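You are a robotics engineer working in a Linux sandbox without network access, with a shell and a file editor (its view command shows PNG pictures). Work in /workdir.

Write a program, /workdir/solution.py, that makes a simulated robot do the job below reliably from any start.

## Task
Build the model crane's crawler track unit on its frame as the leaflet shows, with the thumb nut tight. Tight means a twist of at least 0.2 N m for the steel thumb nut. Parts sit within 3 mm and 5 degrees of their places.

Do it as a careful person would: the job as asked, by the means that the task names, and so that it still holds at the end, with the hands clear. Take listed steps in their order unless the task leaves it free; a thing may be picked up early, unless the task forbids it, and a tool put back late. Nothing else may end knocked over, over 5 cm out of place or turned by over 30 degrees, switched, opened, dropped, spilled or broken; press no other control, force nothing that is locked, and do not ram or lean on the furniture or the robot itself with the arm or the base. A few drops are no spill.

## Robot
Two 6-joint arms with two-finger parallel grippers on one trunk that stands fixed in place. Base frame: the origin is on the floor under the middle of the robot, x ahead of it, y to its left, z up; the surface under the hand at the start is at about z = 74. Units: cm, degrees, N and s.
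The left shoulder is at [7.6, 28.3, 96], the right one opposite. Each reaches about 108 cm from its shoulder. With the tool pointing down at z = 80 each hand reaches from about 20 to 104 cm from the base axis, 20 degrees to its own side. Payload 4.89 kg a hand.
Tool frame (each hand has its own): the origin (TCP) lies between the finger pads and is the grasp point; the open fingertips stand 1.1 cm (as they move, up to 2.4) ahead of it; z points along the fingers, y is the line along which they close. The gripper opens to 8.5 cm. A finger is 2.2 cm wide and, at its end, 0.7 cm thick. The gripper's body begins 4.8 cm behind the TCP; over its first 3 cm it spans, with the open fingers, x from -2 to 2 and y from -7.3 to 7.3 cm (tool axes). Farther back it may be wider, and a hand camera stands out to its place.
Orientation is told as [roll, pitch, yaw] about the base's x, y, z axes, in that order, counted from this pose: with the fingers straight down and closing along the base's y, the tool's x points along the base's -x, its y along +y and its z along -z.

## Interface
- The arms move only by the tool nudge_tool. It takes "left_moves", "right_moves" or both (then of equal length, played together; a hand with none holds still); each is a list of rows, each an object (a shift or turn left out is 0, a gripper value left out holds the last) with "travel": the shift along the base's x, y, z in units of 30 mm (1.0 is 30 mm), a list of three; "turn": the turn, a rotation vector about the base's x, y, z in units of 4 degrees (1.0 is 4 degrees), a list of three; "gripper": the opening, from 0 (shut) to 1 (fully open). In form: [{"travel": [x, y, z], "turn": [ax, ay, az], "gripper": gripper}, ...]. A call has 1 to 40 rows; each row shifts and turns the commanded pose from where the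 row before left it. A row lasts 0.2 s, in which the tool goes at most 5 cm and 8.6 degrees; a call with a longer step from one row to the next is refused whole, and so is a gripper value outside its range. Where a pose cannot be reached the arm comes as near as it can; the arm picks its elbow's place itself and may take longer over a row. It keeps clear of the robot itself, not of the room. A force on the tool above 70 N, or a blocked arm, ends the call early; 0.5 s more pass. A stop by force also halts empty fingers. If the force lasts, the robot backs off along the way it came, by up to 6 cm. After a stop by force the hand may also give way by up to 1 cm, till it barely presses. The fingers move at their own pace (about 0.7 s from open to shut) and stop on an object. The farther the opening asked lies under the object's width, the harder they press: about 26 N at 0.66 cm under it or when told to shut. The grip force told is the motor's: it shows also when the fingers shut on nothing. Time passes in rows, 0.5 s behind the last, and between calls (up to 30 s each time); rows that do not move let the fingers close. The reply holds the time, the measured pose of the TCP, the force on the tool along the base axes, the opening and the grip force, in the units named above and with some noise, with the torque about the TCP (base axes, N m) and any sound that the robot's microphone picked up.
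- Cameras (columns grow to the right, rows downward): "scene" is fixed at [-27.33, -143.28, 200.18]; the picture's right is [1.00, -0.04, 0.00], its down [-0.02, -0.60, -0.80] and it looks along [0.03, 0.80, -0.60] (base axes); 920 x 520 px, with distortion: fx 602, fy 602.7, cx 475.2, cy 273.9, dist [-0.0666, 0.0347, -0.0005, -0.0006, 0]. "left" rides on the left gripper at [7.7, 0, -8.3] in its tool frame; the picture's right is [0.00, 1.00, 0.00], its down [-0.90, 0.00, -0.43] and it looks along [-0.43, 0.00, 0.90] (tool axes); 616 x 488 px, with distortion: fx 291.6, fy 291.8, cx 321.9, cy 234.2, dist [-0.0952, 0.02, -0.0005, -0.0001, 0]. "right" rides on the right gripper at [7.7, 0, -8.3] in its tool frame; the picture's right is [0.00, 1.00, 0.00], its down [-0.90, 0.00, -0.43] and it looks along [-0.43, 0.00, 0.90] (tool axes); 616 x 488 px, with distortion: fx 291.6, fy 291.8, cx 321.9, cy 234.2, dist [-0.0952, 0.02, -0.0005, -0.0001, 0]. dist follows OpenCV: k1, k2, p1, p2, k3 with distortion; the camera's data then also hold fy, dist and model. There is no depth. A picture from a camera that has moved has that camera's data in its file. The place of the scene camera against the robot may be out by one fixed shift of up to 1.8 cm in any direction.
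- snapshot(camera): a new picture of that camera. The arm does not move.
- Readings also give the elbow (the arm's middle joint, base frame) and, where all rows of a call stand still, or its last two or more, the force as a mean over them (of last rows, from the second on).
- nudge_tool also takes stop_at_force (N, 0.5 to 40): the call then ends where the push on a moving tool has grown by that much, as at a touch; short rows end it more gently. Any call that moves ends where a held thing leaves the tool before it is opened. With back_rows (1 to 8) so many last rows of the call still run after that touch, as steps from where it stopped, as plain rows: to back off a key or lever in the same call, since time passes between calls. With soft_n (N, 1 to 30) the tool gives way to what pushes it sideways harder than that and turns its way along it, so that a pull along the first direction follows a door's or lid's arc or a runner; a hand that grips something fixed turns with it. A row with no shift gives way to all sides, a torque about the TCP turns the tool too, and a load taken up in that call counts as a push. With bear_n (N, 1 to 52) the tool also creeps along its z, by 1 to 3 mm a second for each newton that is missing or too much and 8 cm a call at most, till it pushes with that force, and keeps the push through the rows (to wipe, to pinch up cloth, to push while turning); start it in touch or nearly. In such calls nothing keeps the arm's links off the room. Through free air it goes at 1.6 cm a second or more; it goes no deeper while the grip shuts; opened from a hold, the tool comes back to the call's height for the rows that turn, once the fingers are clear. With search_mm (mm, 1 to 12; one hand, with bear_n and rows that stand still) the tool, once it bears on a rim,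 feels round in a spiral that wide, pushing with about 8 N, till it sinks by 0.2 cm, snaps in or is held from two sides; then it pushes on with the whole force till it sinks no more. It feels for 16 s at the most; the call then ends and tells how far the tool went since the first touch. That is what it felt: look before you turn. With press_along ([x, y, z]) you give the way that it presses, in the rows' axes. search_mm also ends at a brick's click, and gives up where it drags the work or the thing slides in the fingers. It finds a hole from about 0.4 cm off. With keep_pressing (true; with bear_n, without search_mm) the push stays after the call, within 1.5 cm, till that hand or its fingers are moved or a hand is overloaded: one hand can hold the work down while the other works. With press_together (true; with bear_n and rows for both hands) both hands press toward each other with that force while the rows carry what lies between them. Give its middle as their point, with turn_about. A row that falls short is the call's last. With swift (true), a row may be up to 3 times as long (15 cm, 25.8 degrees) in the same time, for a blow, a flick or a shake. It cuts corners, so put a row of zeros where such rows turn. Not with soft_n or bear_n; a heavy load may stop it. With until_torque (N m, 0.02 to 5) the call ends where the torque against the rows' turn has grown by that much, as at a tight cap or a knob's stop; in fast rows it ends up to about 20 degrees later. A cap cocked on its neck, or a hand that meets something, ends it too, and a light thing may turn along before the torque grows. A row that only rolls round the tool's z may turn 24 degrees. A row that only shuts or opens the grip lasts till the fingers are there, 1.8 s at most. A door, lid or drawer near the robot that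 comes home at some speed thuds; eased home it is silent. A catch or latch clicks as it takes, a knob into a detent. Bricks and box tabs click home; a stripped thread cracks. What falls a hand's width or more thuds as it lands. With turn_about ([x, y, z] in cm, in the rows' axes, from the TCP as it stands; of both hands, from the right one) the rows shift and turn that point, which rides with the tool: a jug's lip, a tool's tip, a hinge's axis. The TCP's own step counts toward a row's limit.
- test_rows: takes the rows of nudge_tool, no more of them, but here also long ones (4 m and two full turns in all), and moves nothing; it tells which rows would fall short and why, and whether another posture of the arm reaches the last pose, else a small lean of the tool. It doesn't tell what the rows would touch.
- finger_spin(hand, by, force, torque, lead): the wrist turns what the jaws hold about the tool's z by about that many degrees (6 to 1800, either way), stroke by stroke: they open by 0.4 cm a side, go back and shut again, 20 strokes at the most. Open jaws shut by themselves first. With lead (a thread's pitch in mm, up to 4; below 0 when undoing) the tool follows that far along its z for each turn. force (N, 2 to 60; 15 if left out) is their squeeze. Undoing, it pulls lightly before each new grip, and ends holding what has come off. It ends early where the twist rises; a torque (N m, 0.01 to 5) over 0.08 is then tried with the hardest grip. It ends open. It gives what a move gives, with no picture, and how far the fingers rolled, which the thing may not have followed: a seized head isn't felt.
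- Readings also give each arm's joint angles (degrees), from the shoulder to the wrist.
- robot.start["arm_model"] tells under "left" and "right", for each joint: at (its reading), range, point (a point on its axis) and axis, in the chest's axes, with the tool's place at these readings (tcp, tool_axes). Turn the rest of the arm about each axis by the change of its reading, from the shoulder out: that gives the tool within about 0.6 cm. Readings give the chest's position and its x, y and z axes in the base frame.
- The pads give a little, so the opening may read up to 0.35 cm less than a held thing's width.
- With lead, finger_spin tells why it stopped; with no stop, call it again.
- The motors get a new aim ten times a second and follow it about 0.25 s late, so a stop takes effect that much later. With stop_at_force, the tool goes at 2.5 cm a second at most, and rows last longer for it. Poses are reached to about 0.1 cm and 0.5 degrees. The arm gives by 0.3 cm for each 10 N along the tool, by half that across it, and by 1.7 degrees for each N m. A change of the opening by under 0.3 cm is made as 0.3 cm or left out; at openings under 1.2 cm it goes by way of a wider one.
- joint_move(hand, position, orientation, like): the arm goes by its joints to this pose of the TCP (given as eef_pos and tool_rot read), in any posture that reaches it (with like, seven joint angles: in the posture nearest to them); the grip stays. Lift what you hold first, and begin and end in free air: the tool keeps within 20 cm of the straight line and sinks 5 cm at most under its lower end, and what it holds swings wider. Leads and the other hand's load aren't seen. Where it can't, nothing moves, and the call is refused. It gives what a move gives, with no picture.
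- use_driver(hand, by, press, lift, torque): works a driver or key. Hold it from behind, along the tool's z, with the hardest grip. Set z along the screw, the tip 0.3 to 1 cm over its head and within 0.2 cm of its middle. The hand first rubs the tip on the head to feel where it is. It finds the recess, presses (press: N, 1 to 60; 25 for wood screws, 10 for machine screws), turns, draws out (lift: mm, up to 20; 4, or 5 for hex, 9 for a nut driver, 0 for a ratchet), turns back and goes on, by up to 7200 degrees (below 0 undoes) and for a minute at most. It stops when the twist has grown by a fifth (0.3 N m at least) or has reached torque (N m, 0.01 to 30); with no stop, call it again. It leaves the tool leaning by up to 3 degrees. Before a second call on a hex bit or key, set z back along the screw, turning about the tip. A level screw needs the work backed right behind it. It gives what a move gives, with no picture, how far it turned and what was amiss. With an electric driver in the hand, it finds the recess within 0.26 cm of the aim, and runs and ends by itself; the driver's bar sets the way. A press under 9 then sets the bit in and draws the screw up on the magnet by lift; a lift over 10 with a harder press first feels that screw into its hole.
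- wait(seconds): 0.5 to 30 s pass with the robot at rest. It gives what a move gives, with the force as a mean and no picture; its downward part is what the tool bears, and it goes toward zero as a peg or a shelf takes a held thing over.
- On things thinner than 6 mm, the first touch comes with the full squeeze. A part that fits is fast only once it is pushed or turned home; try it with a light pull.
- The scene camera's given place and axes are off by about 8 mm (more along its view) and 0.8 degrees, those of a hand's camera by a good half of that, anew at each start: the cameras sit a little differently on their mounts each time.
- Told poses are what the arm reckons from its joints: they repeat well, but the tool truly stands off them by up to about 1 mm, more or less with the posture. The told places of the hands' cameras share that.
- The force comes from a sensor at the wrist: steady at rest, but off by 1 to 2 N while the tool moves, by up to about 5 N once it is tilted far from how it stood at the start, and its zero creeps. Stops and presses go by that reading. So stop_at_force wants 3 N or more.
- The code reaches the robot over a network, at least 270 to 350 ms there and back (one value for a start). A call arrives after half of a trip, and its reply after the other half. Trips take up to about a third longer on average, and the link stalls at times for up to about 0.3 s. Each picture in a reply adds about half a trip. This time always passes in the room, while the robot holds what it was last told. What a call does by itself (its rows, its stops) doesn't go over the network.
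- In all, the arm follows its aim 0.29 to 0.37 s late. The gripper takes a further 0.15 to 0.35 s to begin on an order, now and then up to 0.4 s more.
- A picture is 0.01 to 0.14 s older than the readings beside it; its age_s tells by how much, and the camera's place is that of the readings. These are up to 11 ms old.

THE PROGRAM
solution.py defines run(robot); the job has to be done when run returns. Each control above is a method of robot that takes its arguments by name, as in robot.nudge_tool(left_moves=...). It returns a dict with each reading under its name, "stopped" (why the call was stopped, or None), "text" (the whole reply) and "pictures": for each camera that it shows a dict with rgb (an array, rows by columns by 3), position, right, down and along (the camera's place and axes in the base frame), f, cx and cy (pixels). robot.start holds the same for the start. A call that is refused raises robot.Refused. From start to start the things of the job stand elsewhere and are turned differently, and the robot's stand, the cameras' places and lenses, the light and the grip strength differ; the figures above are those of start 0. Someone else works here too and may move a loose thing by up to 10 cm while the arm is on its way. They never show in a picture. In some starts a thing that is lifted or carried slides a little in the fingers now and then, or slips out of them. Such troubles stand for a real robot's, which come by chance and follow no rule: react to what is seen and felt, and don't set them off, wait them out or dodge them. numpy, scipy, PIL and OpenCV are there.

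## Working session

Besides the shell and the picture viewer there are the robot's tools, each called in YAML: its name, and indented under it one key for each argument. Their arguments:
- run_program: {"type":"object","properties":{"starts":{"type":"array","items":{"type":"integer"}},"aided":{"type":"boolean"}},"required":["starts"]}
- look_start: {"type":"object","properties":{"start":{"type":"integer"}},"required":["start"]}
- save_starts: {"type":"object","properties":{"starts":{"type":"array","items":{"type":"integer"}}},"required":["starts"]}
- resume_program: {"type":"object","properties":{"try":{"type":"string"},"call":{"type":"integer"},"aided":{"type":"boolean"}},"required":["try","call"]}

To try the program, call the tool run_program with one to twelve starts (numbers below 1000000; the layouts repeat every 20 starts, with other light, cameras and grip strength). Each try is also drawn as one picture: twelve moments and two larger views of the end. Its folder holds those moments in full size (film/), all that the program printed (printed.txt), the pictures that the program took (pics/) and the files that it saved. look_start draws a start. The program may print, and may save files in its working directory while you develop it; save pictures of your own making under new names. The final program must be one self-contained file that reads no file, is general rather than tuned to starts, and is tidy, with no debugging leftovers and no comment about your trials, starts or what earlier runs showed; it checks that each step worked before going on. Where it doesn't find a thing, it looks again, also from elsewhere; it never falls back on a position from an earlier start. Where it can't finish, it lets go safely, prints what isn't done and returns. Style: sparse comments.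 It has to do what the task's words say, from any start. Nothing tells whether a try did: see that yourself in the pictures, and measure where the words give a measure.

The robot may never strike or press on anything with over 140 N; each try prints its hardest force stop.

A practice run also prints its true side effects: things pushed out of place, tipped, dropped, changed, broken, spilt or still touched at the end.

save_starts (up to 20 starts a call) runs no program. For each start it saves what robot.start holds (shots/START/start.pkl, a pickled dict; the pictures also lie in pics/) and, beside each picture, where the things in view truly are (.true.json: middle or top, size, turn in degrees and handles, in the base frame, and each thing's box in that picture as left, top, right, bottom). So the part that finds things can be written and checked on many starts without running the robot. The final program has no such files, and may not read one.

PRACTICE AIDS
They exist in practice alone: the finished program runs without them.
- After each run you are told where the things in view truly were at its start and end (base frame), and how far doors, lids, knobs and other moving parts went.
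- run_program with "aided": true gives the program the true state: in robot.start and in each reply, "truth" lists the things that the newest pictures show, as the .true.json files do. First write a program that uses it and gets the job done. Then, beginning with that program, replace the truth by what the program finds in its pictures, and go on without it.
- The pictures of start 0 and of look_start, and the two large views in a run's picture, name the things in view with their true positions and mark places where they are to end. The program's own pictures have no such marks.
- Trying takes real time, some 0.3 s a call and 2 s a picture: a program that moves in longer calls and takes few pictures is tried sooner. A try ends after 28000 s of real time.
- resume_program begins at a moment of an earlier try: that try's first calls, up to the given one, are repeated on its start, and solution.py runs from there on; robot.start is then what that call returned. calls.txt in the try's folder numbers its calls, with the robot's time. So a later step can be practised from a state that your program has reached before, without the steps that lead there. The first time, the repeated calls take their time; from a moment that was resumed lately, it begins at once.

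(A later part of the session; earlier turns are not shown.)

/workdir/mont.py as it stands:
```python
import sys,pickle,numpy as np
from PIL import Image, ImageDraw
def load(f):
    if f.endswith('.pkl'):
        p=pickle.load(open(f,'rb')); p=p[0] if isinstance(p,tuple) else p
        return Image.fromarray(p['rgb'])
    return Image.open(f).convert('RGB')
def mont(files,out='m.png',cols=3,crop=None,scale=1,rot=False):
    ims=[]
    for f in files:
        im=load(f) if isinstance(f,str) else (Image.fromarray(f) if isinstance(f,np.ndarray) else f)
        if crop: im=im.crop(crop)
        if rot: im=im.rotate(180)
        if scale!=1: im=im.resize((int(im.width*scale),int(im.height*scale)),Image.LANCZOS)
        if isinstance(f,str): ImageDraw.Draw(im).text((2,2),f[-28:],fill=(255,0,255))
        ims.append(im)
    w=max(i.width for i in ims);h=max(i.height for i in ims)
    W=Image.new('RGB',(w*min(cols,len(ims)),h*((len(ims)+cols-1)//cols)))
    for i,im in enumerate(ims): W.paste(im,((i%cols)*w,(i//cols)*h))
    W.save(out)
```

```bash
cd /workdir && cat hl.sh && ./hl.sh 024_start65 335 400 | cut -c1-260 | head -80
```

```text
#!/bin/bash
# high-level log: hl.sh run [from to]
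awk -v a=${2:-0} -v b=${3:-99999} '{n=substr($1,2)+0} n>=a&&n<=b' /workdir/runs/$1/log.txt | grep -v "  look\|\. nudge.*[0-9] $" | sed "s/  */ /g; s/, /,/g; s/ \. nudge//; s/'//g; s/stop_at_force/saf/; s/the commanded pose.*//; s/\(\.[0-9][0-9]\)[0-9]/\1/g; s/drive //g; s/ wheel//g; s/crawler //g; s/thumb //g" | cut -c1-260
[336 738] refine pick nut [-7.51 -3. 0.07] n=[-0.1 -0. ] yaw=-84.2 s=0.85
[339 745] pick -> True 
[340 745] refine measure_held nut [-7.26 -3.25 0.75 ] n=[-1.9 0.3] yaw=-85.6 s=0.86
[340 745] HELD nut [-0.52 0. 2.4 ] n=[-45.9 -0.1] yaw=-135.9 s=0.89 => nut [-0.46 -0.03 2.37] n=[-46.1 1.7] yaw=-138.0 s=0.86 False
[340 745] insert (step6) -> False 
[340 745] plan_lay_down -> [51.06 -4.52 78.25] n=[-28.5 -18.4] yaw=35.4 
[341 750] carry -> True 
[342 753] l {saf: 6} [51.18,-4.56,78.32] [1.4,-36.3,-35.3] F [-0.2,0.4,-1.0] M [-0.08,-0.18,0.0] w 2.53 38.8 ["stopped in row 12 (left hand): the force on the tool changed by as much as was asked; 
[343 755] l {saf: 6} [51.14,-4.56,78.3] [1.5,-36.8,-35.3] F [-0.5,0.8,-0.9] M [-0.16,-0.25,0.0] w 2.53 38.8 ["stopped in row 5 (left hand): the force on the tool changed by as much as was asked; 
[345 759] lay_down -> None 
[345 759] attempt (step6) -> None cpu9
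[349 766] locate (nut [52.61 -5.57 76.67] n=[ 48.2 -31. ] yaw=-123.6 s=0.86) -> nut [53.00 -5.27 76.64] n=[ 47.2 -32.5] yaw=-125.4 s=0.78 
[349 766] TRUE [([53.0,-5.2,76.7],90,-124.0)]
[349 766] plan_pick -> ([51.66 -4.20 78.29] n=[-21.8 -19.3] yaw=32.3,3.75) 
[351 771] refine pick nut [ -4.55 -11.69 0.71] n=[ 47.4 -32.2] yaw=-125.0 s=0.93
[355 779] pick -> True 
[356 779] refine measure_held nut [ -4.74 -11.45 1.42] n=[-47.7 -31.7] yaw=-57.5 s=0.82
[356 779] refine measure_held nut [ -4.74 -11.44 1.42] n=[-47.7 -31.7] yaw=-57.5 s=0.82
[356 779] refine measure_held nut [ -4.75 -11.44 1.43 ] n=[-47.7 -31.7] yaw=-57.6 s=0.81
[356 779] refine measure_held nut [ -4.74 -11.44 1.42] n=[-47.7 -31.7] yaw=-57.8 s=0.82
[356 779] HELD nut [-0.68 0. 2.30] n=[-49.6 0.4] yaw=-144.0 s=0.78 => nut [-0.61 -0.00 2.24] n=[-49.4 0.9] yaw=-145.0 s=0.82 False
[356 779] insert (step6) -> False 
[356 779] plan_lay_down -> [51.15 -4.59 78.23] n=[-24.1 -16.1] yaw=35.0 
[357 782] carry -> True 
[358 785] l {saf: 6} [51.2,-4.6,78.3] [0.7,-30.7,-35.0] F [-1.2,0.6,-0.7] M [-0.11,-0.31,0.04] w 2.53 38.6 ["stopped in row 13 (left hand): the force on the tool changed by as much as was asked; 
[359 787] l {saf: 6} [51.19,-4.6,78.29] [0.7,-30.9,-35.0] F [-1.6,0.9,-0.2] M [-0.15,-0.28,0.02] w 2.53 38.6 ["stopped in row 5 (left hand): the force on the tool changed by as much as was asked; 
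[361 791] lay_down -> None 
[361 791] attempt (step6) -> None 
[365 798] locate (nut [52.57 -5.54 76.67] n=[ 47.7 -31.8] yaw=-125.0 s=0.82) -> nut [52.69 -5.65 76.65] n=[ 47.4 -32.2] yaw=-125.8 s=0.81 
[365 798] TRUE [([52.7,-5.6,76.7],90,-123.0)]
[365 798] plan_pick -> ([51.27 -4.67 78.29] n=[-23.9 -16.7] yaw=34.0,3.75) 
[367 802] refine pick nut [ -4.81 -12.11 0.72] n=[ 47.7 -31.7] yaw=-125.2 s=0.97
[371 811] pick -> True 
[372 811] refine measure_held nut [ -4.94 -11.91 1.41] n=[-48. -31.3] yaw=-57.6 s=0.82
[372 811] refine measure_held nut [ -4.95 -11.91 1.42] n=[-48. -31.2] yaw=-57.7 s=0.82
[372 811] refine measure_held nut [ -4.95 -11.91 1.42] n=[-48. -31.2] yaw=-57.7 s=0.82
[372 811] refine measure_held nut [ -4.95 -11.91 1.42] n=[-48. -31.2] yaw=-57.6 s=0.82
[372 811] HELD nut [-0.71 0. 2.34] n=[-49.7 0.3] yaw=-144.1 s=0.81 => nut [-0.64 0.00 2.27] n=[-49.3 0.8] yaw=-145.3 s=0.82 False
[372 811] insert (step6) -> False 
[372 811] plan_lay_down -> [51.09 -4.58 78.24] n=[-24.4 -16. ] yaw=34.3 
[373 814] carry -> True 
[374 817] l {saf: 6} [51.16,-4.54,78.31] [0.6,-30.8,-34.3] F [-1.6,0.6,-0.7] M [-0.1,-0.33,0.05] w 2.55 38.9 ["stopped in row 13 (left hand): the force on the tool changed by as much as was asked; 
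[375 819] l {saf: 6} [51.15,-4.53,78.3] [0.6,-31.1,-34.3] F [-1.3,0.5,-1.2] M [-0.13,-0.35,0.04] w 2.55 38.6 ["stopped in row 4 (left hand): the force on the tool changed by as much as was asked; 
[377 823] lay_down -> None 
[377 823] attempt (step6) -> None 
[381 829] locate (nut [52.59 -5.48 76.68] n=[ 48. -31.3] yaw=-124.6 s=0.82) -> nut [52.42 -5.92 76.64] n=[ 47.3 -32.3] yaw=-130.7 s=0.81 
[381 829] TRUE [([52.4,-5.9,76.6],90,-124.0)]
[381 829] plan_pick -> ([50.97 -5.01 78.29 ] n=[-25.1 -14.5] yaw=35.7,3.75) 
[383 834] refine pick nut [ -5.11 -12.31 0.70] n=[ 47.8 -31.5] yaw=-129.5 s=0.97
[386 842] pick -> True 
[387 842] refine measure_held nut [ -5.32 -12.21 1.45 ] n=[-47.3 -32.3] yaw=-62.2 s=0.84
[387 842] refine measure_held nut [ -5.32 -12.20 1.45] n=[-47.3 -32.3] yaw=-62.3 s=0.84
[387 842] refine measure_held nut [ -5.32 -12.21 1.45] n=[-47.3 -32.4] yaw=-62.3 s=0.84
[387 842] refine measure_held nut [ -5.32 -12.20 1.45] n=[-47.3 -32.3] yaw=-62.1 s=0.84
[387 842] HELD nut [-0.68 0. 2.40] n=[-49.6 0.9] yaw=-179.9 s=0.81 => nut [-0.64 -0.03 2.37] n=[-49.3 -0.1] yaw=-178.9 s=0.84 False
[387 842] insert (step6) -> False 
[387 842] plan_lay_down -> [51.09 -4.50 78.32] n=[-24. -16.5] yaw=34.4 
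[388 844] carry -> True 
[389 847] l {saf: 6} [51.0,-4.46,78.38] [0.1,-30.8,-34.5] F [-1.7,0.9,-0.6] M [-0.15,-0.34,0.04] w 2.53 38.8 ["stopped in row 13 (left hand): the force on the tool changed by as much as was asked; 
[390 849] l {saf: 6} [51.01,-4.47,78.38] [0.1,-30.8,-34.5] F [-1.3,0.6,-1.1] M [-0.19,-0.4,0.03] w 2.53 39.2 ["stopped in row 4 (left hand): the force on the tool changed by as much as was asked; 
[392 853] lay_down -> None 
[392 853] attempt (step6) -> None 
[396 860] locate (nut [52.45 -5.49 76.67] n=[ 47.2 -32.5] yaw=-141.8 s=0.84) -> nut [52.55 -5.59 76.58] n=[ 46.8 -33.1] yaw=57.5 s=0.82 
[396 860] TRUE [([52.5,-5.5,76.6],90,-124.0)]
[396 860] plan_pick -> ([51.18 -4.56 78.24 ] n=[-22.6 -17.8] yaw=34.2,3.75) 
[398 864] refine pick nut [ -4.98 -12.05 0.65] n=[ 47.3 -32.3] yaw=58.5 s=0.96
```

```bash
cd /workdir && cat src/a_geometry.py
```

```text
"""Builds the model crane's crawler track unit. Lengths are in cm, forces in N."""
from functools import cached_property
from itertools import islice, product

import cv2
import numpy as np
from scipy.ndimage import maximum_filter1d
from scipy.optimize import least_squares
from scipy.spatial.transform import Rotation

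EX, EY, UP = np.eye(3)
TOOL_DOWN = np.diag([-1.0, 1.0, -1.0])


class Stuck(Exception):
    """A step cannot be finished."""


# ---------------------------------------------------------------- geometry

def unit(v):
    return v / np.maximum(np.linalg.norm(v, axis=-1, keepdims=True), 1e-12)


def rot(degrees):
    return cv2.Rodrigues(np.radians(np.asarray(degrees, float)))[0]


def rotvec(R):
    return Rotation.from_matrix(R).as_rotvec(degrees=True)


def wrap(angle, period=360.0):
    return (angle + period / 2) % period - period / 2


def bearing(v):
    return np.degrees(np.arctan2(v[1], v[0]))


def swing(a, b):
    """The shortest rotation vector that takes direction a to direction b."""
    axis = np.cross(a, b)
    return unit(axis) * np.degrees(np.arctan2(np.linalg.norm(axis), a @ b))


class Pose:
    def __init__(self, p=(0, 0, 0), R=None):
        self.p = np.array(p, float)
        self.R = np.eye(3) if R is None else R

    def __call__(self, points):
        return np.asarray(points) @ self.R.T + self.p

    def __matmul__(self, other):
        return Pose(self(other.p), self.R @ other.R)

    def __add__(self, shift):
        return Pose(self.p + shift, self.R)

    def local(self, points):
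        return (points - self.p) @ self.R

    def inverse(self):
        return Pose(-self.p @ self.R, self.R.T)

    def turned(self, degrees):
        return Pose(self.p, rot(degrees) @ self.R)

    @property
    def tilt(self):
        return np.degrees(np.arccos(min(1.0, abs(self.R[2, 2]))))


TURNED_OVER = Pose(R=rot(EX * 180))


def polar(radius, degrees):
    a = np.radians(degrees)
    return np.stack([radius * np.cos(a), radius * np.sin(a)], -1)


def circle(radius, x=0.0, y=0.0, sides=12):
    return polar(radius, np.linspace(0, 360, max(sides, int(30 * radius)), endpoint=False)) + (x, y)


def rectangle(a, b, x=0.0, y=0.0):
    return np.array([(a, b), (-a, b), (-a, -b), (a, -b)]) + (x, y)


def oval(radius, half):
    end = polar(radius, np.linspace(0, 180, 25)) + (0, half)
    return np.vstack([end, -end])


def toothed(tooth, count):
    return np.vstack([np.array(tooth) @ rot(UP * 360 * k / count)[:2, :2].T for k in range(count)])


def cleated(radius, half, rise, width, count):
    run = 2 * half + np.pi * radius
    points = []
    for s in np.arange(count // 2) * 2 * run / count:
        out = polar(1.0, np.degrees(max(s - 2 * half, 0) / radius))
        foot = radius * out + (0, min(s, 2 * half) - half)
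        side = width / 2 * np.array([-out[1], out[0]])
        points += [foot - side, foot - side + rise * out, foot + side + rise * out, foot + side]
    return np.vstack([points, -np.array(points)])


def along(loop, z=0.0, spacing=0.28):
    """Points and tangents along a closed polygon."""
    points, tangents = [], []
    for a, b in zip(loop, np.roll(loop, -1, 0)):
        n = int(np.ceil(np.linalg.norm(b - a) / spacing))
        points += [(*(a + (b - a) * (k + 0.5) / n), z) for k in range(n)]
        tangents += [(*unit(b - a), 0.0)] * n
    return np.array(points), np.array(tangents)


def joined(edges):
    return tuple(np.vstack([np.empty((0, 3))] + [edge[k] for edge in edges]) for k in (0, 1))


def box_distance(P, low, high):
    q = np.maximum(np.array(low) - P, P - np.array(high))
    return np.linalg.norm(np.maximum(q, 0), axis=-1) + np.minimum(q.max(-1), 0)


def extruded(across, above):
    return np.hypot(np.maximum(across, 0), np.maximum(above, 0)) + np.minimum(np.maximum(across, above), 0)


# ---------------------------------------------------------------- the kit

class Shape:
    """A flat part: an outline with holes, drawn out along z to both sides of its origin.

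    The outline shows as an edge at the two levels. The collar is a loop on the underside.
    """
    CELL = 0.025

    def __init__(self, name, height, outline, holes, period, colour, levels=None, collar=()):
        self.name, self.height, self.period, self.colour = name, height, period, colour
        self.levels = levels or (height / 2, -height / 2)
        self.has_top = bool(collar)
        self.half = np.abs(outline).max(0)
        self.radius = np.linalg.norm(outline, axis=1).max()
        self.width = 2 * self.half[0]
        self.is_long = self.half[1] > 2 * self.half[0]
        self.is_round = not self.is_long and np.allclose(np.linalg.norm(outline, axis=1), self.radius)
        loops = [along(hole[::-1]) for hole in holes]
        self.walls = joined([along(outline)] + [loop for loop in loops if len(loop[0]) > 20])
        bores = [loop for loop in loops if len(loop[0]) <= 20]
        self.faces = {1: joined(bores), -1: joined(bores + [along(loop) for loop in collar])}
        self.hull = np.vstack([along(outline, z)[0] for z in np.linspace(self.levels[0], self.levels[-1], 3)]
                              + [along(loop, z)[0] for loop in holes + [*collar] for z in (-height / 2, height / 2)])
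        self.corner = -self.half - 2.0
        image = np.zeros((-2 * self.corner[::-1] / self.CELL).astype(int) + 1, np.uint8)
        cv2.fillPoly(image, [np.rint((p - self.corner) / self.CELL).astype(np.int32) for p in [outline] + holes], 1)
        outside, inside = (cv2.distanceTransform(m, cv2.DIST_L2, 5) for m in (1 - image, image))
        self.field = (outside - inside).T * self.CELL

    def distance(self, P):
        near = np.clip(P[..., :2], self.corner, -self.corner - self.CELL)
        cell = np.rint((near - self.corner) / self.CELL).astype(int)
        across = self.field[cell[..., 0], cell[..., 1]] + np.linalg.norm(P[..., :2] - near, axis=-1)
        return extruded(across, np.abs(P[..., 2]) - self.height / 2)

    def edges(self, eye):
        """Points and tangents of the edges that show from the eye."""
        side = 1 if eye[2] > 0 else -1
        near, far = self.levels[::side]
        points, tangents = self.walls
        facing = (unit(eye - points) * np.cross(tangents, UP)).sum(1)
        shown = [(near, (facing < 0.005) | (facing > 0.09)), (far, facing > 0.09)]
        edges = [(points[part] + UP * z, tangents[part]) for z, part in shown]
        if abs(unit(eye)[2]) > 0.3:
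            edges.append((self.faces[side][0] + UP * side * self.height / 2, self.faces[side][1]))
        away = np.linalg.norm(eye[:2])
        if self.is_round and away > 0.4 * np.linalg.norm(eye) + self.radius:
            graze = np.degrees(np.arccos(self.radius / away))
            for xy in polar(self.radius, bearing(eye) + np.array([-graze, graze])):
                edges.append(([(*xy, z) for z in np.linspace(near, far, 8)[1:-1]], [UP] * 6))
        return joined(edges)


def wheel(name, radius, colour):
    holes = [circle(0.413)] + [circle(0.119 * radius, *xy) for xy in polar(0.58 * radius, np.arange(0, 360, 60))]
    return Shape(name, 1.8, circle(radius), holes, 60, colour, levels=(0.8, -0.8))


SPAN = 6.3
BOARD_LOW, BOARD_HIGH = np.array([-9.0, -26.0, -1.9]), np.array([16.0, 26.0, -0.6])
SPROCKET = Shape("drive sprocket", 1.8, toothed([(1.78, -0.29), (2.2, -0.157), (2.2, 0.157), (1.78, 0.29)], 12),
                 [rectangle(0.468, 0.468)], 90, "orange")
IDLER = wheel("idler wheel", 2.2, "yellow")
ROAD_WHEEL = wheel("road wheel", 1.7, "grey")
TRACK = Shape("crawler track", 1.8, cleated(2.58, SPAN, 0.12, 0.5, 46), [oval(2.235, SPAN)], 180, "black")
GUARD = Shape("guard plate", 0.8, rectangle(1.4, 7.2),
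              [circle(0.33, -0.5, SPAN), circle(0.33, -0.5, -SPAN), circle(0.33, 0.6, 0)], 360, "green")
NUT = Shape("thumb nut", 1.4, circle(1.275), [circle(0.312, sides=20)], 0, "grey",
            levels=(0.7, -0.3), collar=[circle(0.8)])


class FrameShape:
    """The frame on its board. Its origin is on the plate's top, x points to the stud and y to the square shaft."""
    name, colour, radius = "track frame", "green", np.inf
    # x, y, top, radius, radius of the bright end face
    POSTS = [(-0.5, -2.1, 1.7, 0.4, 0.285), (-0.5, 2.1, 1.7, 0.4, 0.285), (0, -SPAN, 2.5, 0.3, 0.185),
             (0, SPAN, 2.5, 0.3, 0.185), (1.1, 0, 3.8, 0.3, 0.2),
             (0, -SPAN, 1.85, 0.4, 0), (0, SPAN, 1.85, 0.46, 0), (1.1, 0, 1.85, 0.6, 0)]
    # x, y, top, half length, half width
    BLOCKS = ([(x, y, -0.1, 0.6, 1.4) for x in (-3.45, 3.45) for y in (-4.2, 4.2)]
              + [(0, y, -0.1, 1.4, 0.6) for y in (-9.7, 9.7)] + [(x, -16.8, 0.0, 0.4, 2.2) for x in (0, 9)])

    def __init__(self):
        faces = [along(circle(face, x, y), top) for x, y, top, _, face in self.POSTS if face]
        self.points, self.tangents = joined([along(oval(2.797, SPAN), spacing=0.5)] + faces)

    def distance(self, P):
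        x, y, z = np.moveaxis(P, -1, 0)
        low, high = y.min() - 4, y.max() + 4
        plate = extruded(np.hypot(x, np.maximum(np.abs(y) - SPAN, 0)) - 2.8, z)
        posts = [extruded(np.hypot(x - a, y - b) - r, z - top) for a, b, top, r, _ in self.POSTS if low < b < high]
        blocks = [extruded(extruded(abs(x - a) - u, abs(y - b) - v), z - top)
                  for a, b, top, u, v in self.BLOCKS if low < b < high]
        return np.min([plate, z - BOARD_LOW[2], box_distance(P, BOARD_LOW, BOARD_HIGH)] + posts + blocks, 0)

    def edges(self, eye):
        facing = ((eye - self.points) * np.cross(self.tangents, UP)).sum(1)
        shown = (facing < 0) | (self.points[:, 2] > 0)
        return self.points[shown], self.tangents[shown]


FRAME = FrameShape()


class Body:
    """A shape at a pose, with the share of its edges that the pictures bore out."""

    def __init__(self, shape, pose, score=1.0):
        self.shape, self.pose, self.score = shape, pose, score

    def distance(self, P):
        return self.shape.distance(self.pose.local(P))

    def on(self, carrier):
        return Body(self.shape, carrier @ self.pose, self.score)


def clearance(P, bodies, limit=2.0):
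    """Distance from each point to the nearest body, up to the limit."""
    distance = np.full(P.shape[:-1], limit)
    for body in bodies:
        near = np.linalg.norm(P - body.pose.p, axis=-1) < body.shape.radius + 0.3 + limit
        if near.any():
            distance[near] = np.minimum(distance[near], body.distance(P[near]))
    return distance


# ---------------------------------------------------------------- the hand

MAX_OPENING = 8.5
PAD = 1.1


def fingertip(opening):
    """How far the fingertips stand ahead of the TCP."""
    return np.sqrt(5.75 ** 2 - (opening / 2 - 0.57) ** 2) - 3.3


def slab(first, second, n=5):
    """Points that fill the solid between two sections (z, x from, x to, y from, y to)."""
    u, v, w = np.mgrid[0:1:n * 1j, 0:1:n * 1j, 0:1:n * 1j].reshape(3, -1, 1)
    s = np.array(first) * (1 - u) + np.array(second) * u
    return np.c_[s[:, 1:2] * (1 - v) + s[:, 2:3] * v, s[:, 3:4] * (1 - w) + s[:, 4:5] * w, s[:, 0]]


def finger_slabs(opening):
    a, tip = opening / 2, fingertip(opening)
    # Pad, inner link and outer link, as sections (z, half width, inner y, outer y).
    links = [[(tip, PAD, a, a + 0.75), (tip - 1.8, PAD, a, a + 0.85), (tip - 3.75, PAD, a, a + 1.3)],
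             [(tip - 3.8, 1.95, a + 0.15, a + 1.5), (-7.8, 1.95, 0.7, 2.2)],
             [(tip - 4.2, 1.35, a + 1, a + 3.1), (-4.8, 1.35, a, 0.6 * a + 4.8), (-7.8, 1.35, 2, 0.3 * a + 5.8)]]
    return [slab((z0, -x0, x0, s * in0, s * out0), (z1, -x1, x1, s * in1, s * out1))
            for link in links for (z0, x0, in0, out0), (z1, x1, in1, out1) in zip(link, link[1:]) for s in (-1, 1)]


PALM = slab((-5.4, -2, 2, -2.5, 2.5), (-7.8, -3.5, 3.5, -4, 4))
WRIST = np.vstack([PALM, slab((-7.3, 6.3, 10.2, -2.2, 2.2), (-11.5, 6.3, 10.2, -2.2, 2.2)),
                   slab((-7.5, -5.5, 3.8, -3.8, 3.8), (-18, -4.5, 4.5, -4.5, 4.5)),
                   slab((-18, -5, 5, -5, 5), (-30, -5.5, 5.5, -5.5, 5.5))])


def hand_points(opening):
    return np.vstack(finger_slabs(opening) + [WRIST])
```

```bash
cd /workdir && cat src/b_vision.py src/bb_finding.py
```

```text
# ---------------------------------------------------------------- vision

WOOD = np.array([200.0, 162.0, 105.0])


def classify(rgb):
    hue, sat, val = np.moveaxis(cv2.cvtColor(rgb.astype(np.float32) / 255, cv2.COLOR_RGB2HSV), -1, 0)
    return {"wood": (hue > 24) & (hue < 55) & (sat > 0.2) & (sat < 0.65) & (val > 0.3),
            "green": (hue > 85) & (hue < 160) & (sat > 0.15) & (val > 0.1),
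            "orange": (hue > 8) & (hue < 30) & (sat > np.where(hue < 25, 0.45, 0.68)),
            "yellow": (hue > 35) & (hue < 65) & (sat > np.where(hue > 42, 0.5, 0.65)) & (val > 0.4),
            "black": (val < 0.5) & (sat < 0.45) & (np.abs(hue - 140) > 60),
            "grey": (sat < 0.3) & (val > 0.15)}


class View:
    """A picture with its camera. The mount corrects the camera's told pose."""
    BINS = 8

    def __init__(self, picture, mount=Pose()):
        self.rgb = np.ascontiguousarray(picture["rgb"])
        self.size = np.array(self.rgb.shape[1::-1])
        u, _, vt = np.linalg.svd(np.array([picture["right"], picture["down"], picture["along"]], float).T)
        self.told = Pose(picture["position"], u @ vt)
        self.camera = self.told @ mount
        self.focal = np.array([picture["f"], picture.get("fy", picture["f"])])
        self.centre = np.array([picture["cx"], picture["cy"]])
        self.dist = np.array(picture.get("dist", np.zeros(5)), float)
        self.free = np.zeros(self.rgb.shape[:2], np.uint8)
        self.free[4:-4, 4:-4] = 1
        self.tool = None
        smooth = cv2.GaussianBlur(self.rgb.astype(np.float32), (0, 0), 0.6)
        self.gx, self.gy = (cv2.Scharr(smooth, cv2.CV_32F, *d) / 32 for d in ((1, 0), (0, 1)))
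        self.noise = float(np.median(np.linalg.norm(self.gx, axis=2)))

    def project(self, X):
        q = self.camera.local(X)
        x, y = (q[..., k] / np.maximum(q[..., 2], 0.5) for k in (0, 1))
        k1, k2, p1, p2, k3 = self.dist
        r = np.minimum(x * x + y * y, 4.0)
        bent = [x * k + 2 * p1 * x * y + p2 * (r + 2 * x * x), y * k + 2 * p2 * x * y + p1 * (r + 2 * y * y)]
        return np.stack(bent, -1) * self.focal + self.centre

    def project_edges(self, X, T):
        uv = self.project(X)
        t = unit(self.project(X + 0.01 * T) - uv)
        return uv, np.c_[t[:, 1], -t[:, 0]]

    def mask_hand(self, tool, opening):
        self.tool = tool
        for points in finger_slabs(opening) + [PALM]:
            hull = cv2.convexHull(np.rint(self.project(tool(points))).astype(np.int32))
            cv2.fillConvexPoly(self.free, hull, 0)
            cv2.polylines(self.free, [hull], True, 0, 7)

    def pixels(self, X):
        uv = np.clip(np.rint(self.project(X)), 0, self.size - 1).astype(int)
        return uv[..., 1], uv[..., 0]

    def shows(self, X):
        return self.free[self.pixels(X)] > 0

    def faces(self, pose):
        """A part seen edge on is two lines, which prove nothing."""
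        return abs(unit(self.camera.p - pose.p) @ pose.R[:, 2]) > 0.2

    @cached_property
    def colours(self):
        """A mask for each colour, with the light judged from the wood in the picture."""
        rgb = cv2.GaussianBlur(self.rgb, (0, 0), 1.0)
        wood = classify(rgb)["wood"]
        return classify(rgb * WOOD / np.median(rgb[wood], 0) if wood.mean() > 0.03 else rgb)

    @cached_property
    def response(self):
        """For each direction, how clearly an edge runs that way near each pixel."""
        xx, xy, yy = ((a * b).sum(2) for a, b in ((self.gx, self.gx), (self.gx, self.gy), (self.gy, self.gy)))
        strength = np.sqrt(xx + yy)
        crest = (strength / (cv2.dilate(strength, np.ones((3, 3))) + 1e-3)) ** 4
        weight = np.clip((strength - 2 * self.noise) / (4 + 2 * self.noise), 0, 1) * crest * self.free
        angle = 0.5 * np.arctan2(2 * xy, xx - yy)
        maps = [weight * np.cos(angle - np.pi * k / self.BINS) ** 8 for k in range(self.BINS)]
        return np.array([cv2.GaussianBlur(cv2.dilate(m, np.ones((3, 3))), (0, 0), 0.8) for m in maps])


class Match:
    """The picture edges that lie within reach (pixels) of a body's visible edges."""

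    def __init__(self, view, body, others, reach):
        local, T = body.shape.edges(body.pose.local(view.camera.p))
        X = body.pose(local)
        sight = X[:, None] + unit(view.camera.p - X)[:, None] * np.arange(0.2, 6, 0.15)[:, None]
        unhidden = (body.distance(sight).min(1) > -0.03) & view.faces(body.pose)
        shown = unhidden & view.shows(X) & (clearance(sight, others, 0.1).min(1) > 0.05)
        self.view, self.possible, self.shown = view, unhidden.sum(), shown.sum()
        uv, n = view.project_edges(X, T @ body.pose.R.T)
        steps = np.arange(-reach - 0.75, reach + 0.76, 0.25)
        scan = (uv[:, None] + steps[:, None] * n[:, None]).astype(np.float32)
        gx, gy = (cv2.remap(g, scan[..., 0], scan[..., 1], cv2.INTER_CUBIC) for g in (view.gx, view.gy))
        nx, ny = n.T[:, :, None, None]
        across, aslant = np.linalg.norm(gx * nx + gy * ny, axis=2), np.linalg.norm(gx * ny - gy * nx, axis=2)
        mid = across[:, 3:-3]
        peak = (mid >= across[:, 2:-4]) & (mid >= across[:, 4:-2])
        peak &= (mid > 1.5 + 2 * view.noise) & (mid > 1.7 * aslant[:, 3:-3])
        merit = peak * np.sqrt(mid) * np.exp(-(steps[3:-3] / reach) ** 2)
        row, k = np.arange(len(X)), merit.argmax(1) + 3
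        a, b, c = across[row, k - 3], across[row, k], across[row, k + 3]
        offset = steps[k] + np.clip(0.375 * (a - c) / np.minimum(a - 2 * b + c, -1e-6), -0.5, 0.5)
        found = shown & peak.any(1)
        self.local, self.normals, self.seen = local[found], n[found], (uv + offset[:, None] * n)[found]

    def errors(self, pose):
        return ((self.view.project(pose(self.local)) - self.seen) * self.normals).sum(1)


def agreement(matches, pose):
    good = sum((np.abs(m.errors(pose)) < 0.9).sum() for m in matches)
    return good / max(sum(m.shown for m in matches), 0.4 * sum(m.possible for m in matches), 25 * len(matches))


def solve(errors, sigma, scale):
    """Robust least squares over pixel errors, with a Gaussian prior on the step."""
    def residuals(x):
        e = errors(x * sigma) / scale
        return np.r_[np.sign(e) * np.sqrt(np.log1p(e * e)), x]
    return least_squares(residuals, np.zeros(len(sigma)), max_nfev=10).x * sigma


LEVEL = np.array([1.0, 1.0, 0.04, 0.1, 0.1, 20.0])
SNUG = np.array([0.1, 0.1, 0.3, 1.0, 1.0, 5.0])
FREE = np.array([1.0, 1.0, 0.5, 10.0, 10.0, 20.0])


def refine(body, views, others=(), sigma=FREE, axes=np.eye(3), reaches=(4, 2.5, 1.5, 1.5)):
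    """Fits a body to the edges in the views; sigma is its freedom along and about the axes."""
    def stepped(x):
        return (pose + axes @ x[:3]).turned(axes @ x[3:])

    pose = body.pose
    for reach in reaches:
        matches = [Match(view, Body(body.shape, pose), others, reach) for view in views]
        pose = stepped(solve(lambda x: np.concatenate([m.errors(stepped(x)) for m in matches]), sigma, reach / 3))
    return Body(body.shape, pose, agreement(matches, pose))


def grid(half, step, first=EX, second=EY):
    a, b = np.meshgrid(*[np.arange(-half, half + 1e-6, step)] * 2)
    return a.reshape(-1, 1) * first + b.reshape(-1, 1) * second


def search(shape, poses, shifts, views, keep=4):
    """Tries each pose at each shift and returns the bodies that fit best."""
    found = []
    for pose in poses:
        total, count = np.zeros(len(shifts)), 0
        for view in (view for view in views if view.faces(pose)):
            X, T = shape.edges(pose.local(view.camera.p))
            stride = 1 + 2 * (len(X) // 300)
            X, T = pose(X[::stride]), T[::stride] @ pose.R.T
            uv, n = view.project_edges(X, T)
            moved = view.project(pose.p + shifts) - view.project(pose.p)
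            width, height = view.size
            way = np.rint(np.arctan2(n[:, 1], n[:, 0]) / np.pi * view.BINS).astype(int) % view.BINS
            shown = view.shows(X)
            index = (way * width * height + np.rint(uv).astype(int) @ (1, width))[shown]
            total += view.response.take(index[:, None] + np.rint(moved).astype(int) @ (1, width), mode="clip").sum(0)
            count += max(shown.sum(), 0.6 * len(X))
        found.append(Body(shape, pose + shifts[total.argmax()], total.max() / max(count, 25 * len(views))))
    return sorted(found, key=lambda body: -body.score)[:keep]


def best(bodies):
    return max(bodies, key=lambda body: body.score)


def calibrate(views, frame):
    """Finds the camera's mount and the frame's pose together."""
    def apply(x):
        new = mount @ Pose(x[:3], rot(x[3:6]))
        for view in views:
            view.camera = view.told @ new
        return new, (frame + x[6:9]).turned(x[9:])

    def errors(x):
        pose = apply(x)[1]
        return np.concatenate([m.errors(pose) for m in matches])

    mount, matches = Pose(), []
    for view in views:
        view.camera = view.told
        poses = [(frame + UP * z).turned(UP * a) for z in np.arange(-1.2, 1.3, 0.2) for a in (-2, -1, 0, 1, 2)]
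        rough = search(FRAME, poses, grid(2.4, 0.1), [view], 1)[0]
        alone = refine(rough, [view], (), np.array([1, 1, 1, 0.5, 0.5, 3]))
        matches.append(Match(view, alone, (), 1.5))
    sigma = np.array([0.6, 0.6, 0.6, 0.5, 0.5, 0.5, 1, 1, 1, 0.05, 0.05, 3])
    for scale in (20, 4, 1):
        mount, frame = apply(solve(errors, sigma, scale))
    for reach in (2.5, 1.5, 1.5):
        matches = [Match(view, Body(FRAME, frame), (), reach) for view in views]
        mount, frame = apply(solve(errors, sigma, reach / 3))
    return mount, Body(FRAME, frame, agreement(matches, frame))


# ---------------------------------------------------------------- finding things

PLAN_CELL = 0.2
SURE, LIKELY = 0.7, 0.5


def plan_points(low, high, z, cell=PLAN_CELL):
    x, y = np.meshgrid(np.arange(low[0], high[0], cell), np.arange(low[1], high[1], cell))
    return np.stack([x, y, np.full_like(x, z)], -1)


def spot_frame(view, height):
    low = np.array([15.0, -70.0])
    P = plan_points(low, (115, 70), height)
    green, wood = ((view.colours[colour] * view.free)[view.pixels(P)] for colour in ("green", "wood"))
    found = []
    for outline in cv2.findContours(green, cv2.RETR_EXTERNAL, cv2.CHAIN_APPROX_NONE)[0]:
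        middle, size, angle = cv2.minAreaRect(outline)
        width, length = np.sort(size) * PLAN_CELL
        around = cv2.drawContours(np.zeros_like(green), [outline], 0, 1, 20) > 0
        if 15.5 < length < 21.5 and 4.5 < width < 8 and wood[around].mean() > 0.25:
            yaw = angle + (90 if size[0] > size[1] else 0)
            poses = [Pose([*(low + PLAN_CELL * np.array(middle)), height + z], rot(UP * (yaw + a)))
                     for z in np.arange(-3, 3.1, 0.4) for a in (-2, -1, 0, 1, 2)]
            rough = search(FRAME, poses, grid(2.0, 0.12), [view], 1)[0].pose
            sides = [Body(FRAME, rough.turned(UP * a)) for a in (0, 180)]
            found += [refine(side, [view], sigma=np.array([1, 1, 1, 0.1, 0.1, 3])) for side in sides]
    return best(found) if found and best(found).score > 0.5 else None


class Plan:
    """A map round the frame of where the views agree on each colour."""

    def __init__(self, views, frame):
        x, y, _ = frame.local(np.array([view.camera.p for view in views])).T
        Q = plan_points((x.min() - 10, y.min() - 24), (BOARD_HIGH[0] + 3, y.max() + 24), 0)
        on_board = ((Q > BOARD_LOW) & (Q < BOARD_HIGH))[..., :2].all(-1)
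        Q[..., 2] = np.where(on_board, BOARD_HIGH[2], BOARD_LOW[2]) + 0.9
        self.frame, self.points = frame, frame(Q)
        masks = [self.masks(view) for view in views]
        count = np.maximum(sum(view.shows(self.points) * 1.0 for view in views), 1.5)
        self.share = {colour: sum(m[colour] for m in masks) / count for colour in masks[0]}

    def masks(self, view):
        pixels = view.pixels(self.points)
        masks = {colour: (mask * view.free)[pixels] for colour, mask in view.colours.items()}
        edges = np.array([response[pixels] for response in view.response])
        # The table is grey as well, so grey counts only where edges run both ways.
        near = np.array([cv2.GaussianBlur(e * e * masks["grey"], (0, 0), 0.6 / PLAN_CELL) for e in edges])
        masks["grey"] = masks["grey"] * np.minimum(1, 3 * np.minimum(*np.split(near, 2)).sum(0))
        masks["black"] &= edges.max(0) > 0.3
        return masks

    def guesses(self, shape, known, count):
        """Poses at which the shape's colour fills its footprint, likeliest first."""
        share = self.share[shape.colour].astype(np.float32)
        for body in known:
            if body.shape.colour == shape.colour:
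                share[body.distance(self.points) < 0.7] = 0
        patch = plan_points([-shape.radius] * 2, [shape.radius + PLAN_CELL] * 2, 0)
        turns = np.arange(0, 180 if shape.is_long else 1, 4)
        prints = [(shape.distance(patch @ rot(UP * a)) < 0.1).astype(np.float32) for a in turns]
        fills = np.array([cv2.filter2D(share, -1, p / p.sum(), borderType=cv2.BORDER_CONSTANT) for p in prints])
        for _ in range(count):
            k, row, column = np.unravel_index(fills.argmax(), fills.shape)
            if fills[k, row, column] < 0.1:
                return
            point = self.points[row, column]
            yield Pose(point, self.frame.R @ rot(UP * turns[k]))
            fills[:, np.linalg.norm(self.points - point, axis=-1) < 2.2] = 0


def climb(body, views):
    """Turns and shifts a roughly placed body for as long as it fits better."""
    shifts = np.vstack([grid(0.24, 0.08) + UP * z for z in np.arange(-0.3, 0.31, 0.1)])
    turns = np.vstack([np.zeros(3), np.eye(3), -np.eye(3)]) / (*body.shape.half[::-1], body.shape.radius)
    for step in (0.4, 0.2, 0.1):
        for _ in range(5):
            poses = [body.pose @ Pose(R=rot(np.degrees(step * turn))) for turn in turns]
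            last, body = body, search(body.shape, poses, shifts, views, 1)[0]
            if body.score < last.score + 0.003:
                break
    return body


def respin(body, views):
    """Finds how far a body is turned about its own axis."""
    shape = body.shape
    spins = range(0, max(shape.period, 1), 180 if shape.is_long else 3)
    return search(shape, [body.pose @ Pose(R=rot(UP * a)) for a in spins], grid(0.06, 0.03), views, 1)[0]


def polish(body, views, frame, others):
    """Fits a roughly placed body closely. It scores less if it is of the wrong colour, floats or sinks in."""
    shape = body.shape
    body = refine(respin(climb(body, views), views), views, others)
    if body.pose.tilt < (1.5 if shape.is_long else 5):
        level = body.pose.turned(swing(body.pose.R[:, 2], frame.R[:, 2] * np.sign(body.pose.R[2, 2])))
        level = refine(Body(shape, level), views, others, LEVEL, reaches=(2, 1.5))
        body = level if level.score > body.score - 0.05 else body
    gap = clearance(body.pose(shape.hull), others).min()
    inside = body.pose(shape.walls[0] - 0.2 * np.cross(shape.walls[1], UP))
    tint = max(view.colours[shape.colour][view.pixels(inside)].mean() for view in views)
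    body.score -= np.clip(abs(gap) - 0.3, 0, 0.5) + 0.5 * max(0.0, 0.6 - tint) + (clearance(inside, others) < 0).mean()
    return body


def fit(shape, guess, views, frame, others, enough=SURE):
    """Finds how a part lies near the guess: as guessed, flat, leaning, on its rim or upside down."""
    def resting(turns):
        return [frame @ Pose(middle + UP * (z - (shape.hull @ R[2]).min()), R) for R in turns for z in levels]

    def bears(level):
        below, above = (clearance(frame(middle + grid(3.0, 0.3) + UP * (level + z)), others) for z in (-0.25, 0.25))
        return ((below < 0) & (above > 0)).any()

    middle = frame.local(guess.p) * (1, 1, 0)
    levels = [z for z in (BOARD_LOW[2], BOARD_HIGH[2], 0, TRACK.height, TRACK.height + GUARD.height) if bears(z)]
    spin = bearing(frame.R.T @ guess.R[:, 0])
    spins = spin + np.arange(-10, 11, 2) if shape.is_long else np.arange(0, min(shape.period, 60) + 1, 7.5)
    stages = [([guess] + resting([rot(UP * a) for a in spins]), 1)]
    if shape.is_long:
        leans = [rot([tip, roll, 0]) for tip in range(-20, 21, 5) for roll in (-30, -15, 0, 15, 30)] + [rot(EY * 90)]
        stages.append((resting([rot(UP * a) @ lean for a in spins[1::2] for lean in leans]), 3))
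    else:
        spins = (0, 10, 20) if shape is SPROCKET else (0,)
        for tilts in (20, 32, 44, 58), (90, 180):
            leans = [rot([*polar(tilt, way), 0]) for tilt in tilts for way in range(0, 360, 10 if tilt == 90 else 30)]
            stages.append((resting([lean @ rot(UP * a) for a in spins for lean in leans]), 3))
    found = []
    for poses, keep in stages:
        found += [polish(body, views, frame, others) for body in search(shape, poses, grid(1.5, 0.1), views, keep)]
        if best(found).score > enough:
            break
    if shape.has_top:
        found.append(polish(Body(shape, best(found).pose @ (TURNED_OVER + UP * 0.2)), views, frame, others))
    return best(found)


def nearest_views(views, point, count=4):
    around = point + grid(1.0, 1.0)
    showing = [view for view in views if view.shows(around).mean() > 0.6]
    return sorted(showing, key=lambda view: np.linalg.norm(view.camera.p - point))[:count]


def find_parts(shapes, views, frame, known):
    """Returns the parts that were found, and the doubtful sightings."""
    plan, found, doubtful = Plan(views, frame), [], []
    for shape in sorted(shapes, key=lambda shape: -shape.radius):
        count, enough = (7, SURE) if shape.colour == "grey" else (3, LIKELY)
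        tried = []
        for guess in plan.guesses(shape, known + found, count):
            near = nearest_views(views, guess.p)
            if near:
                tried.append(fit(shape, guess, near, frame, known + found, enough))
                if tried[-1].score > enough:
                    break
        tried.sort(key=lambda body: -body.score)
        if tried and tried[0].score > LIKELY:
            found.append(tried.pop(0))
        for body in tried:
            rivals = [other.pose.p for other in doubtful if other.shape is shape] + [other.pose.p for other in found]
            if body.score > 0.2 and all(np.linalg.norm(body.pose.p - p) > 1.5 for p in rivals):
                doubtful.append(body)
    return found, doubtful
```

```bash
cd /workdir && cat src/c_arm.py; cat build.py; ls src dev
```

```text
# ---------------------------------------------------------------- the arms

def attitude(heading, lean=(0, 0, 0)):
    return rot(lean) @ rot(UP * heading) @ TOOL_DOWN


class Arm:
    WRIST_BEHIND = 24.2
    REACH = 90.5
    CAMERA = np.array([7.7, 0.0, -8.3])
    STILL = {"travel": [0.0, 0.0, 0.0]}

    def __init__(self, robot, side):
        self.robot, self.side, self.reading = robot, side, robot.start
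        chest = Pose(robot.start["chest position"], np.array(robot.start["chest axes"], float).T)
        self.shoulder = chest(robot.start["arm_model"][side]["point"][0])
        self.rest = Pose(chest([42.0, 45.0 if side == "left" else -45.0, 9.0]), TOOL_DOWN)
        self.aim = self.tool
        self.mount = Pose()
        self.sittings = []
        self.frame = None

    def read(self, name):
        return np.array(self.reading[f"{self.side}_{name}"], float)

    @property
    def tool(self):
        R = Rotation.from_euler("xyz", self.read("tool_rot"), degrees=True).as_matrix()
        return Pose(self.read("eef_pos"), R @ TOOL_DOWN)

    @property
    def opening(self):
        return float(self.read("gripper_width"))

    @property
    def twist(self):
        return self.read("wrist_torque")[2]

    def stretch(self, pose):
        """From the shoulder to the wrist."""
        return pose.p - self.WRIST_BEHIND * pose.R[:, 2] - self.shoulder

    def angles(self, pose):
        """Heading, counted the way the wrist turns, and lean."""
        lean = swing(-UP, pose.R[:, 2])
        middle = bearing(self.stretch(pose))
        return middle + wrap(bearing(-rot(-lean) @ pose.R[:, 0]) - middle), lean

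    def wrist_points(self, pose):
        """Points round the wrist's joints, which stand out backward and to the arm's own side."""
        stretch = self.stretch(pose)
        across = unit(np.cross(UP, stretch))
        back = 10.5 * unit(np.cross(across, pose.R[:, 2]))
        ball = 6.3 * unit(np.array(list(product((-1, 0, 1), repeat=3))))
        joints = (0, back, back + 13 * across * np.sign(self.shoulder[1]))
        return np.vstack([self.shoulder + stretch + joint + ball for joint in joints])

    def reaches(self, pose):
        stretch = self.stretch(pose)
        return 28 < np.linalg.norm(stretch) < self.REACH and abs(self.angles(pose)[0] - bearing(stretch)) < 152

    def play(self, rows, **options):
        for k in range(0, len(rows), 40):
            self.reading = self.robot.nudge_tool(**{self.side + "_moves": rows[k:k + 40]}, **options)
            if self.reading["stopped"]:
                self.aim = self.tool
                return False
        return True

    def path(self, start, goal, step):
        (h0, lean0), (h1, lean1) = self.angles(start), self.angles(goal)
        turn = abs(h1 - h0) + np.linalg.norm(lean1 - lean0)
        n = int(max(np.linalg.norm(goal.p - start.p) / step, turn / min(8.0, 4 * step))) + 1
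        return [Pose(start.p + t * (goal.p - start.p), attitude(h0 + t * (h1 - h0), lean0 + t * (lean1 - lean0)))
                for t in np.arange(1, n + 1) / n]

    def move(self, *goals, step=4.0, opening=None, hold=2, **options):
        """Moves through the goals; False if the move was stopped."""
        poses = [self.aim]
        for goal in goals:
            poses += self.path(poses[-1], goal, step)
        rows = [{"travel": ((b.p - a.p) / 3).tolist(), "turn": (rotvec(b.R @ a.R.T) / 4).tolist()}
                for a, b in zip(poses, poses[1:])]
        if opening is not None:
            rows[0]["gripper"] = float(opening / MAX_OPENING)
        self.aim = goals[-1]
        return self.play(rows + [self.STILL] * hold, **options)

    def go(self, *goals, **options):
        """A move through free air, repeated once if the tool ends off its goal."""
        for route in (goals, goals[-1:]):
            if not self.move(*route, **options):
                return False
            off = self.aim.inverse() @ self.tool
            if np.linalg.norm(off.p) < 0.25 and np.linalg.norm(rotvec(off.R)) < 0.8:
                return True
            self.aim = self.tool
        return False

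    def trim(self, goal):
        """Corrects the aim once if the tool stands beside the goal."""
        off = goal.p - self.tool.p
        off -= goal.R[:, 2] * (off @ goal.R[:, 2])
        if 0.06 < np.linalg.norm(off) < 0.5:
            self.move(self.aim + off)

    def feel(self, shift, step):
        """Moves by the shift, or until a touch has been felt twice."""
        goal, opening = self.aim + shift, self.opening
        if not self.move(goal, step=step, stop_at_force=6) and self.opening > opening - 0.5:
            self.move(goal, step=min(step, 0.15), stop_at_force=6)

    def wriggle(self, width_mm):
        """Presses lightly and feels round until the held part sinks."""
        self.play([self.STILL] * 10, bear_n=8, search_mm=width_mm)
        self.aim = self.tool

    def grip(self, opening):
        return self.play([{"gripper": float(min(1.0, opening / MAX_OPENING))}] + [self.STILL] * 2)

    def spin(self, **options):
        """Spins what lies between the fingers; True if it met resistance."""
        self.reading = self.robot.finger_spin(hand=self.side, **options)
        self.aim = self.tool
        return bool(self.reading["stopped"])

    def wring(self, enough):
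        """One clockwise stroke with the hardest grip; returns the greatest twist that it met."""
        opening, zero, greatest = self.opening, self.twist, 0.0
        self.grip(0)
        for turn in [40] + [5] * 6:
            self.move(self.aim.turned(UP * -turn), hold=0)
            greatest = max(greatest, self.twist - zero)
            if greatest > enough:
                break
        self.grip(opening)
        return greatest

    def look(self):
        view = View(self.robot.snapshot(camera=self.side)["pictures"][self.side], self.mount)
        sitting = view.told.inverse() @ self.tool
        self.sittings.append(np.r_[sitting.p, rotvec(sitting.R)])
        usual = np.median(self.sittings, 0)
        view.mask_hand(view.told @ Pose(usual[:3], rot(usual[3:])), self.opening)
        return view

    def viewpoint(self, target, distance, R, aside=18.0):
        """The tool pose whose camera has the target so many degrees off the tool's axis."""
        return Pose(target - R @ (distance * rot(-EY * aside) @ UP + self.CAMERA), R)

import glob,sys
s=''.join(open(f).read() for f in sorted(glob.glob('/workdir/src/*.py')))
if sys.argv[1:]!=['final']:
    s+=open('/workdir/dev/hooks.py').read()
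    for a in sys.argv[1:]: s+=open(f'/workdir/dev/x_{a}.py').read()
compile(s,'solution.py','exec')
open('/workdir/solution.py','w').write(s)
dev:
hooks.py
lib.py
m1.py
m2.py
m3.py
s1.py
s10.py
s2.py
s3.py
s4.py
s5.py
s6.py
s7.py
s8.py
s9.py
t1.py
t2.py
t3.py
u1.py
u2.py
u3.py
u4.py
u5.py
v0.py
x0.npy
x_aided.py
x_collect.py
x_drop.py
x_grid.py
x_offsets.py
x_resume.py
x_trace.py

src:
a_geometry.py
b_vision.py
bb_finding.py
c_arm.py
d_job.py
```

```bash
cd /workdir && ./hl.sh 024_start69 340 358 | cut -c1-240 | head -30; cat dev/lib.py; ls runs/024_start69 | head -5; ls runs/024_start69/v03[45]*
```

```text
[340 793] refine pick guard plate [ 4.49 -16.81 0.51] n=[0.1 0. ] yaw=89.9 s=0.97
[344 802] pick -> True 
[345 802] refine measure_held guard plate [ 4.49 -16.81 1.28] n=[0.1 0.2] yaw=89.9 s=0.97
[345 802] HELD guard plate [0.09 0. 2.27] n=[-0.1 0.2] yaw=89.9 s=0.98 => guard plate [0.04 0.06 2.25] n=[-0.1 0.3] yaw=89.9 s=0.97 True
[345 802] plan_seat -> [0.5 0. 2.25] n=[-0. -0.] yaw=0.0 
[349 811] DROP: left the tool
[349 811] carry -> False 
[349 811] insert (step5) -> False 
[349 811] attempt (step5) -> None 
[354 823] locate (guard plate [63.07 6.41 76.87] n=[ 0.2 -0.2] yaw=0.2 s=0.97) -> guard plate [61.94 5.78 79.02] n=[-41.3 1.2] yaw=-1.2 s=0.78 
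[354 823] TRUE [([62.0,5.8,79.0],43,-91.0)]
[354 823] plan_pick -> None 
[354 823] pick -> False 
[354 823] attempt (step5) -> None 
[358 831] locate (guard plate [61.94 5.78 79.02] n=[-41.3 1.2] yaw=-1.2 s=0.78) -> guard plate [61.93 5.79 79.04] n=[-41.9 1.1] yaw=-1.3 s=0.75 
[358 831] TRUE [([62.0,5.8,79.0],43,-91.0)]
[358 831] plan_pick -> None 
[358 831] pick -> False 
[358 831] attempt (step5) -> None 
import glob,pickle,sys,time,json
sys.path.insert(0,'/workdir')
from mont import mont
for _f in sorted(glob.glob('/workdir/src/*.py')): exec(compile(open(_f).read(),_f,'exec'))
np.set_printoptions(precision=3,suppress=True,linewidth=170)
def draw(v,bodies,scale=3,pad=15,full=False,txt=None,size=None,mask=True):
    if isinstance(bodies,Body): bodies=[bodies]
    uv=np.vstack([v.project(b.pose(b.shape.edges(b.pose.local(v.camera.p))[0])) for b in bodies]) if bodies else np.zeros((1,2))
    H,W=v.rgb.shape[:2]
    lo=np.clip(uv.min(0)-pad,0,[W-2,H-2]).astype(int); hi=np.clip(uv.max(0)+pad,lo+2,[W,H]).astype(int)
    if full: lo=np.array([0,0]);hi=np.array([W,H])
    if size: scale=size/max(hi-lo)
    rgb=v.rgb.copy()
    if mask: rgb[cv2.morphologyEx(v.free,cv2.MORPH_GRADIENT,np.ones((2,2)))>0]=(0,255,255)
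    im=cv2.resize(rgb[lo[1]:hi[1],lo[0]:hi[0]],None,fx=scale,fy=scale,interpolation=cv2.INTER_CUBIC)
    for p in (uv-lo+0.5)*scale-0.5: cv2.circle(im,(int(round(p[0]*16)),int(round(p[1]*16))),12,(255,0,255),-1,cv2.LINE_AA,4)
    if txt: cv2.putText(im,txt,(2,12),0,0.42,(0,0,255),1,cv2.LINE_AA)
    return im
SH={s.name:s for s in (SPROCKET,IDLER,ROAD_WHEEL,TRACK,GUARD,NUT)}; SH['steel thumb nut']=NUT
def loadv(run,n):
    f=glob.glob(f'/workdir/runs/{run}/v{n:04d}.pkl')[0] if isinstance(n,int) else n
    d=pickle.load(open(f,'rb')); p=dict(d['pic']); p['rgb']=cv2.imdecode(p['png'],1)
    v=View(p,Pose(*d['mount'])); v.mask_hand(Pose(*d['tool']),d['opening']); v.d=d; v.n=int(f[-8:-4])
    v.frame=Pose(*d['frame']) if d['frame'] else None
    v.loose=[Body(SH[a],Pose(*b)) for a,b in d['loose']]; v.held=d.get('held') and Body(SH[d['held'][0]],Pose(*d['held'][1])); v.fitted=[Body(SH[a],(v.frame if 'held' in d else Pose())@Pose(*b)) for a,b in d['fitted']]
    return v
def listv(run,fn=None):
    out=[]
    for f in sorted(glob.glob(f'/workdir/runs/{run}/v*.pkl')):
        if fn is None or fn in pickle.load(open(f,'rb'))['stack']: out.append(f)
    return out
RUNS7=[f'007_start{n}' for n in (1,2,3,4,8,9,10,15,17,18,19,29)]
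def tbody(t,frame):
    sh=SH[t['name']]; c=np.array(t['centre']); q=frame.local(c)
    b=Body(sh,Pose(c,rot(EY*t['tilt']*(1 if q[0]>5 else -1))@rot(UP*(t['yaw']+(90 if sh.is_long else 0))))); b.t=t
    return b
def truth(run,frame):
    return [tbody(t,frame) for t in pickle.load(open(f'/workdir/runs/{run}/truth.pkl','rb')) if t['name'] in SH]
import re
def closes(run):
    out=[]
    for l in open(f'/workdir/runs/{run}/log.txt'):
        if 'CLOSE' in l:
            vs=[loadv(run,int(n)) for n in re.findall(r'view(\d+)',l)]
            p=np.array(re.search(r'CLOSE [a-z ]+\[([^\]]*)\]',l).group(1).split(),float)
            out.append((min(truth(run,vs[0].frame),key=lambda b:np.linalg.norm(b.pose.p-p)),vs))
    return out
def crop(v,p,half=45,size=220):
    u=np.rint(v.project(p)).astype(int); im=cv2.copyMakeBorder(v.rgb,half,half,half,half,0)
    u=np.clip(u,0,v.size-1)
    return cv2.resize(im[u[1]:u[1]+2*half,u[0]:u[0]+2*half],(size,size),interpolation=cv2.INTER_CUBIC)
class FakeRobot:
    start=pickle.load(open('/workdir/shots/0/start.pkl','rb'))
def builder(v):
    b=Builder(FakeRobot()); b.arm=[a for a in b.arms if a.side==v.d['side']][0]; b.arm.frame=v.frame; b.loose=list(v.loose)
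    b.fitted={k:x.on(v.frame.inverse()) for k,x in zip(STEPS,v.fitted)}; b.held=v.held
    return b
def surveys(run):
    fs=listv(run,'survey'); return [[loadv(run,f) for f in fs[k:k+9]] for k in range(0,len(fs),9)]
def bs(b,fr): return f"{b.shape.name[:5]} {fr.local(b.pose.p).round(1)} t{b.pose.tilt:.0f} s{b.score:.2f}".replace('  ',' ')
calls.txt
film
film.png
log.txt
pics
runs/024_start69/v0340.pkl
runs/024_start69/v0345.pkl
runs/024_start69/v0352.pkl
runs/024_start69/v0354.pkl
runs/024_start69/v0356.pkl
runs/024_start69/v0358.pkl
```

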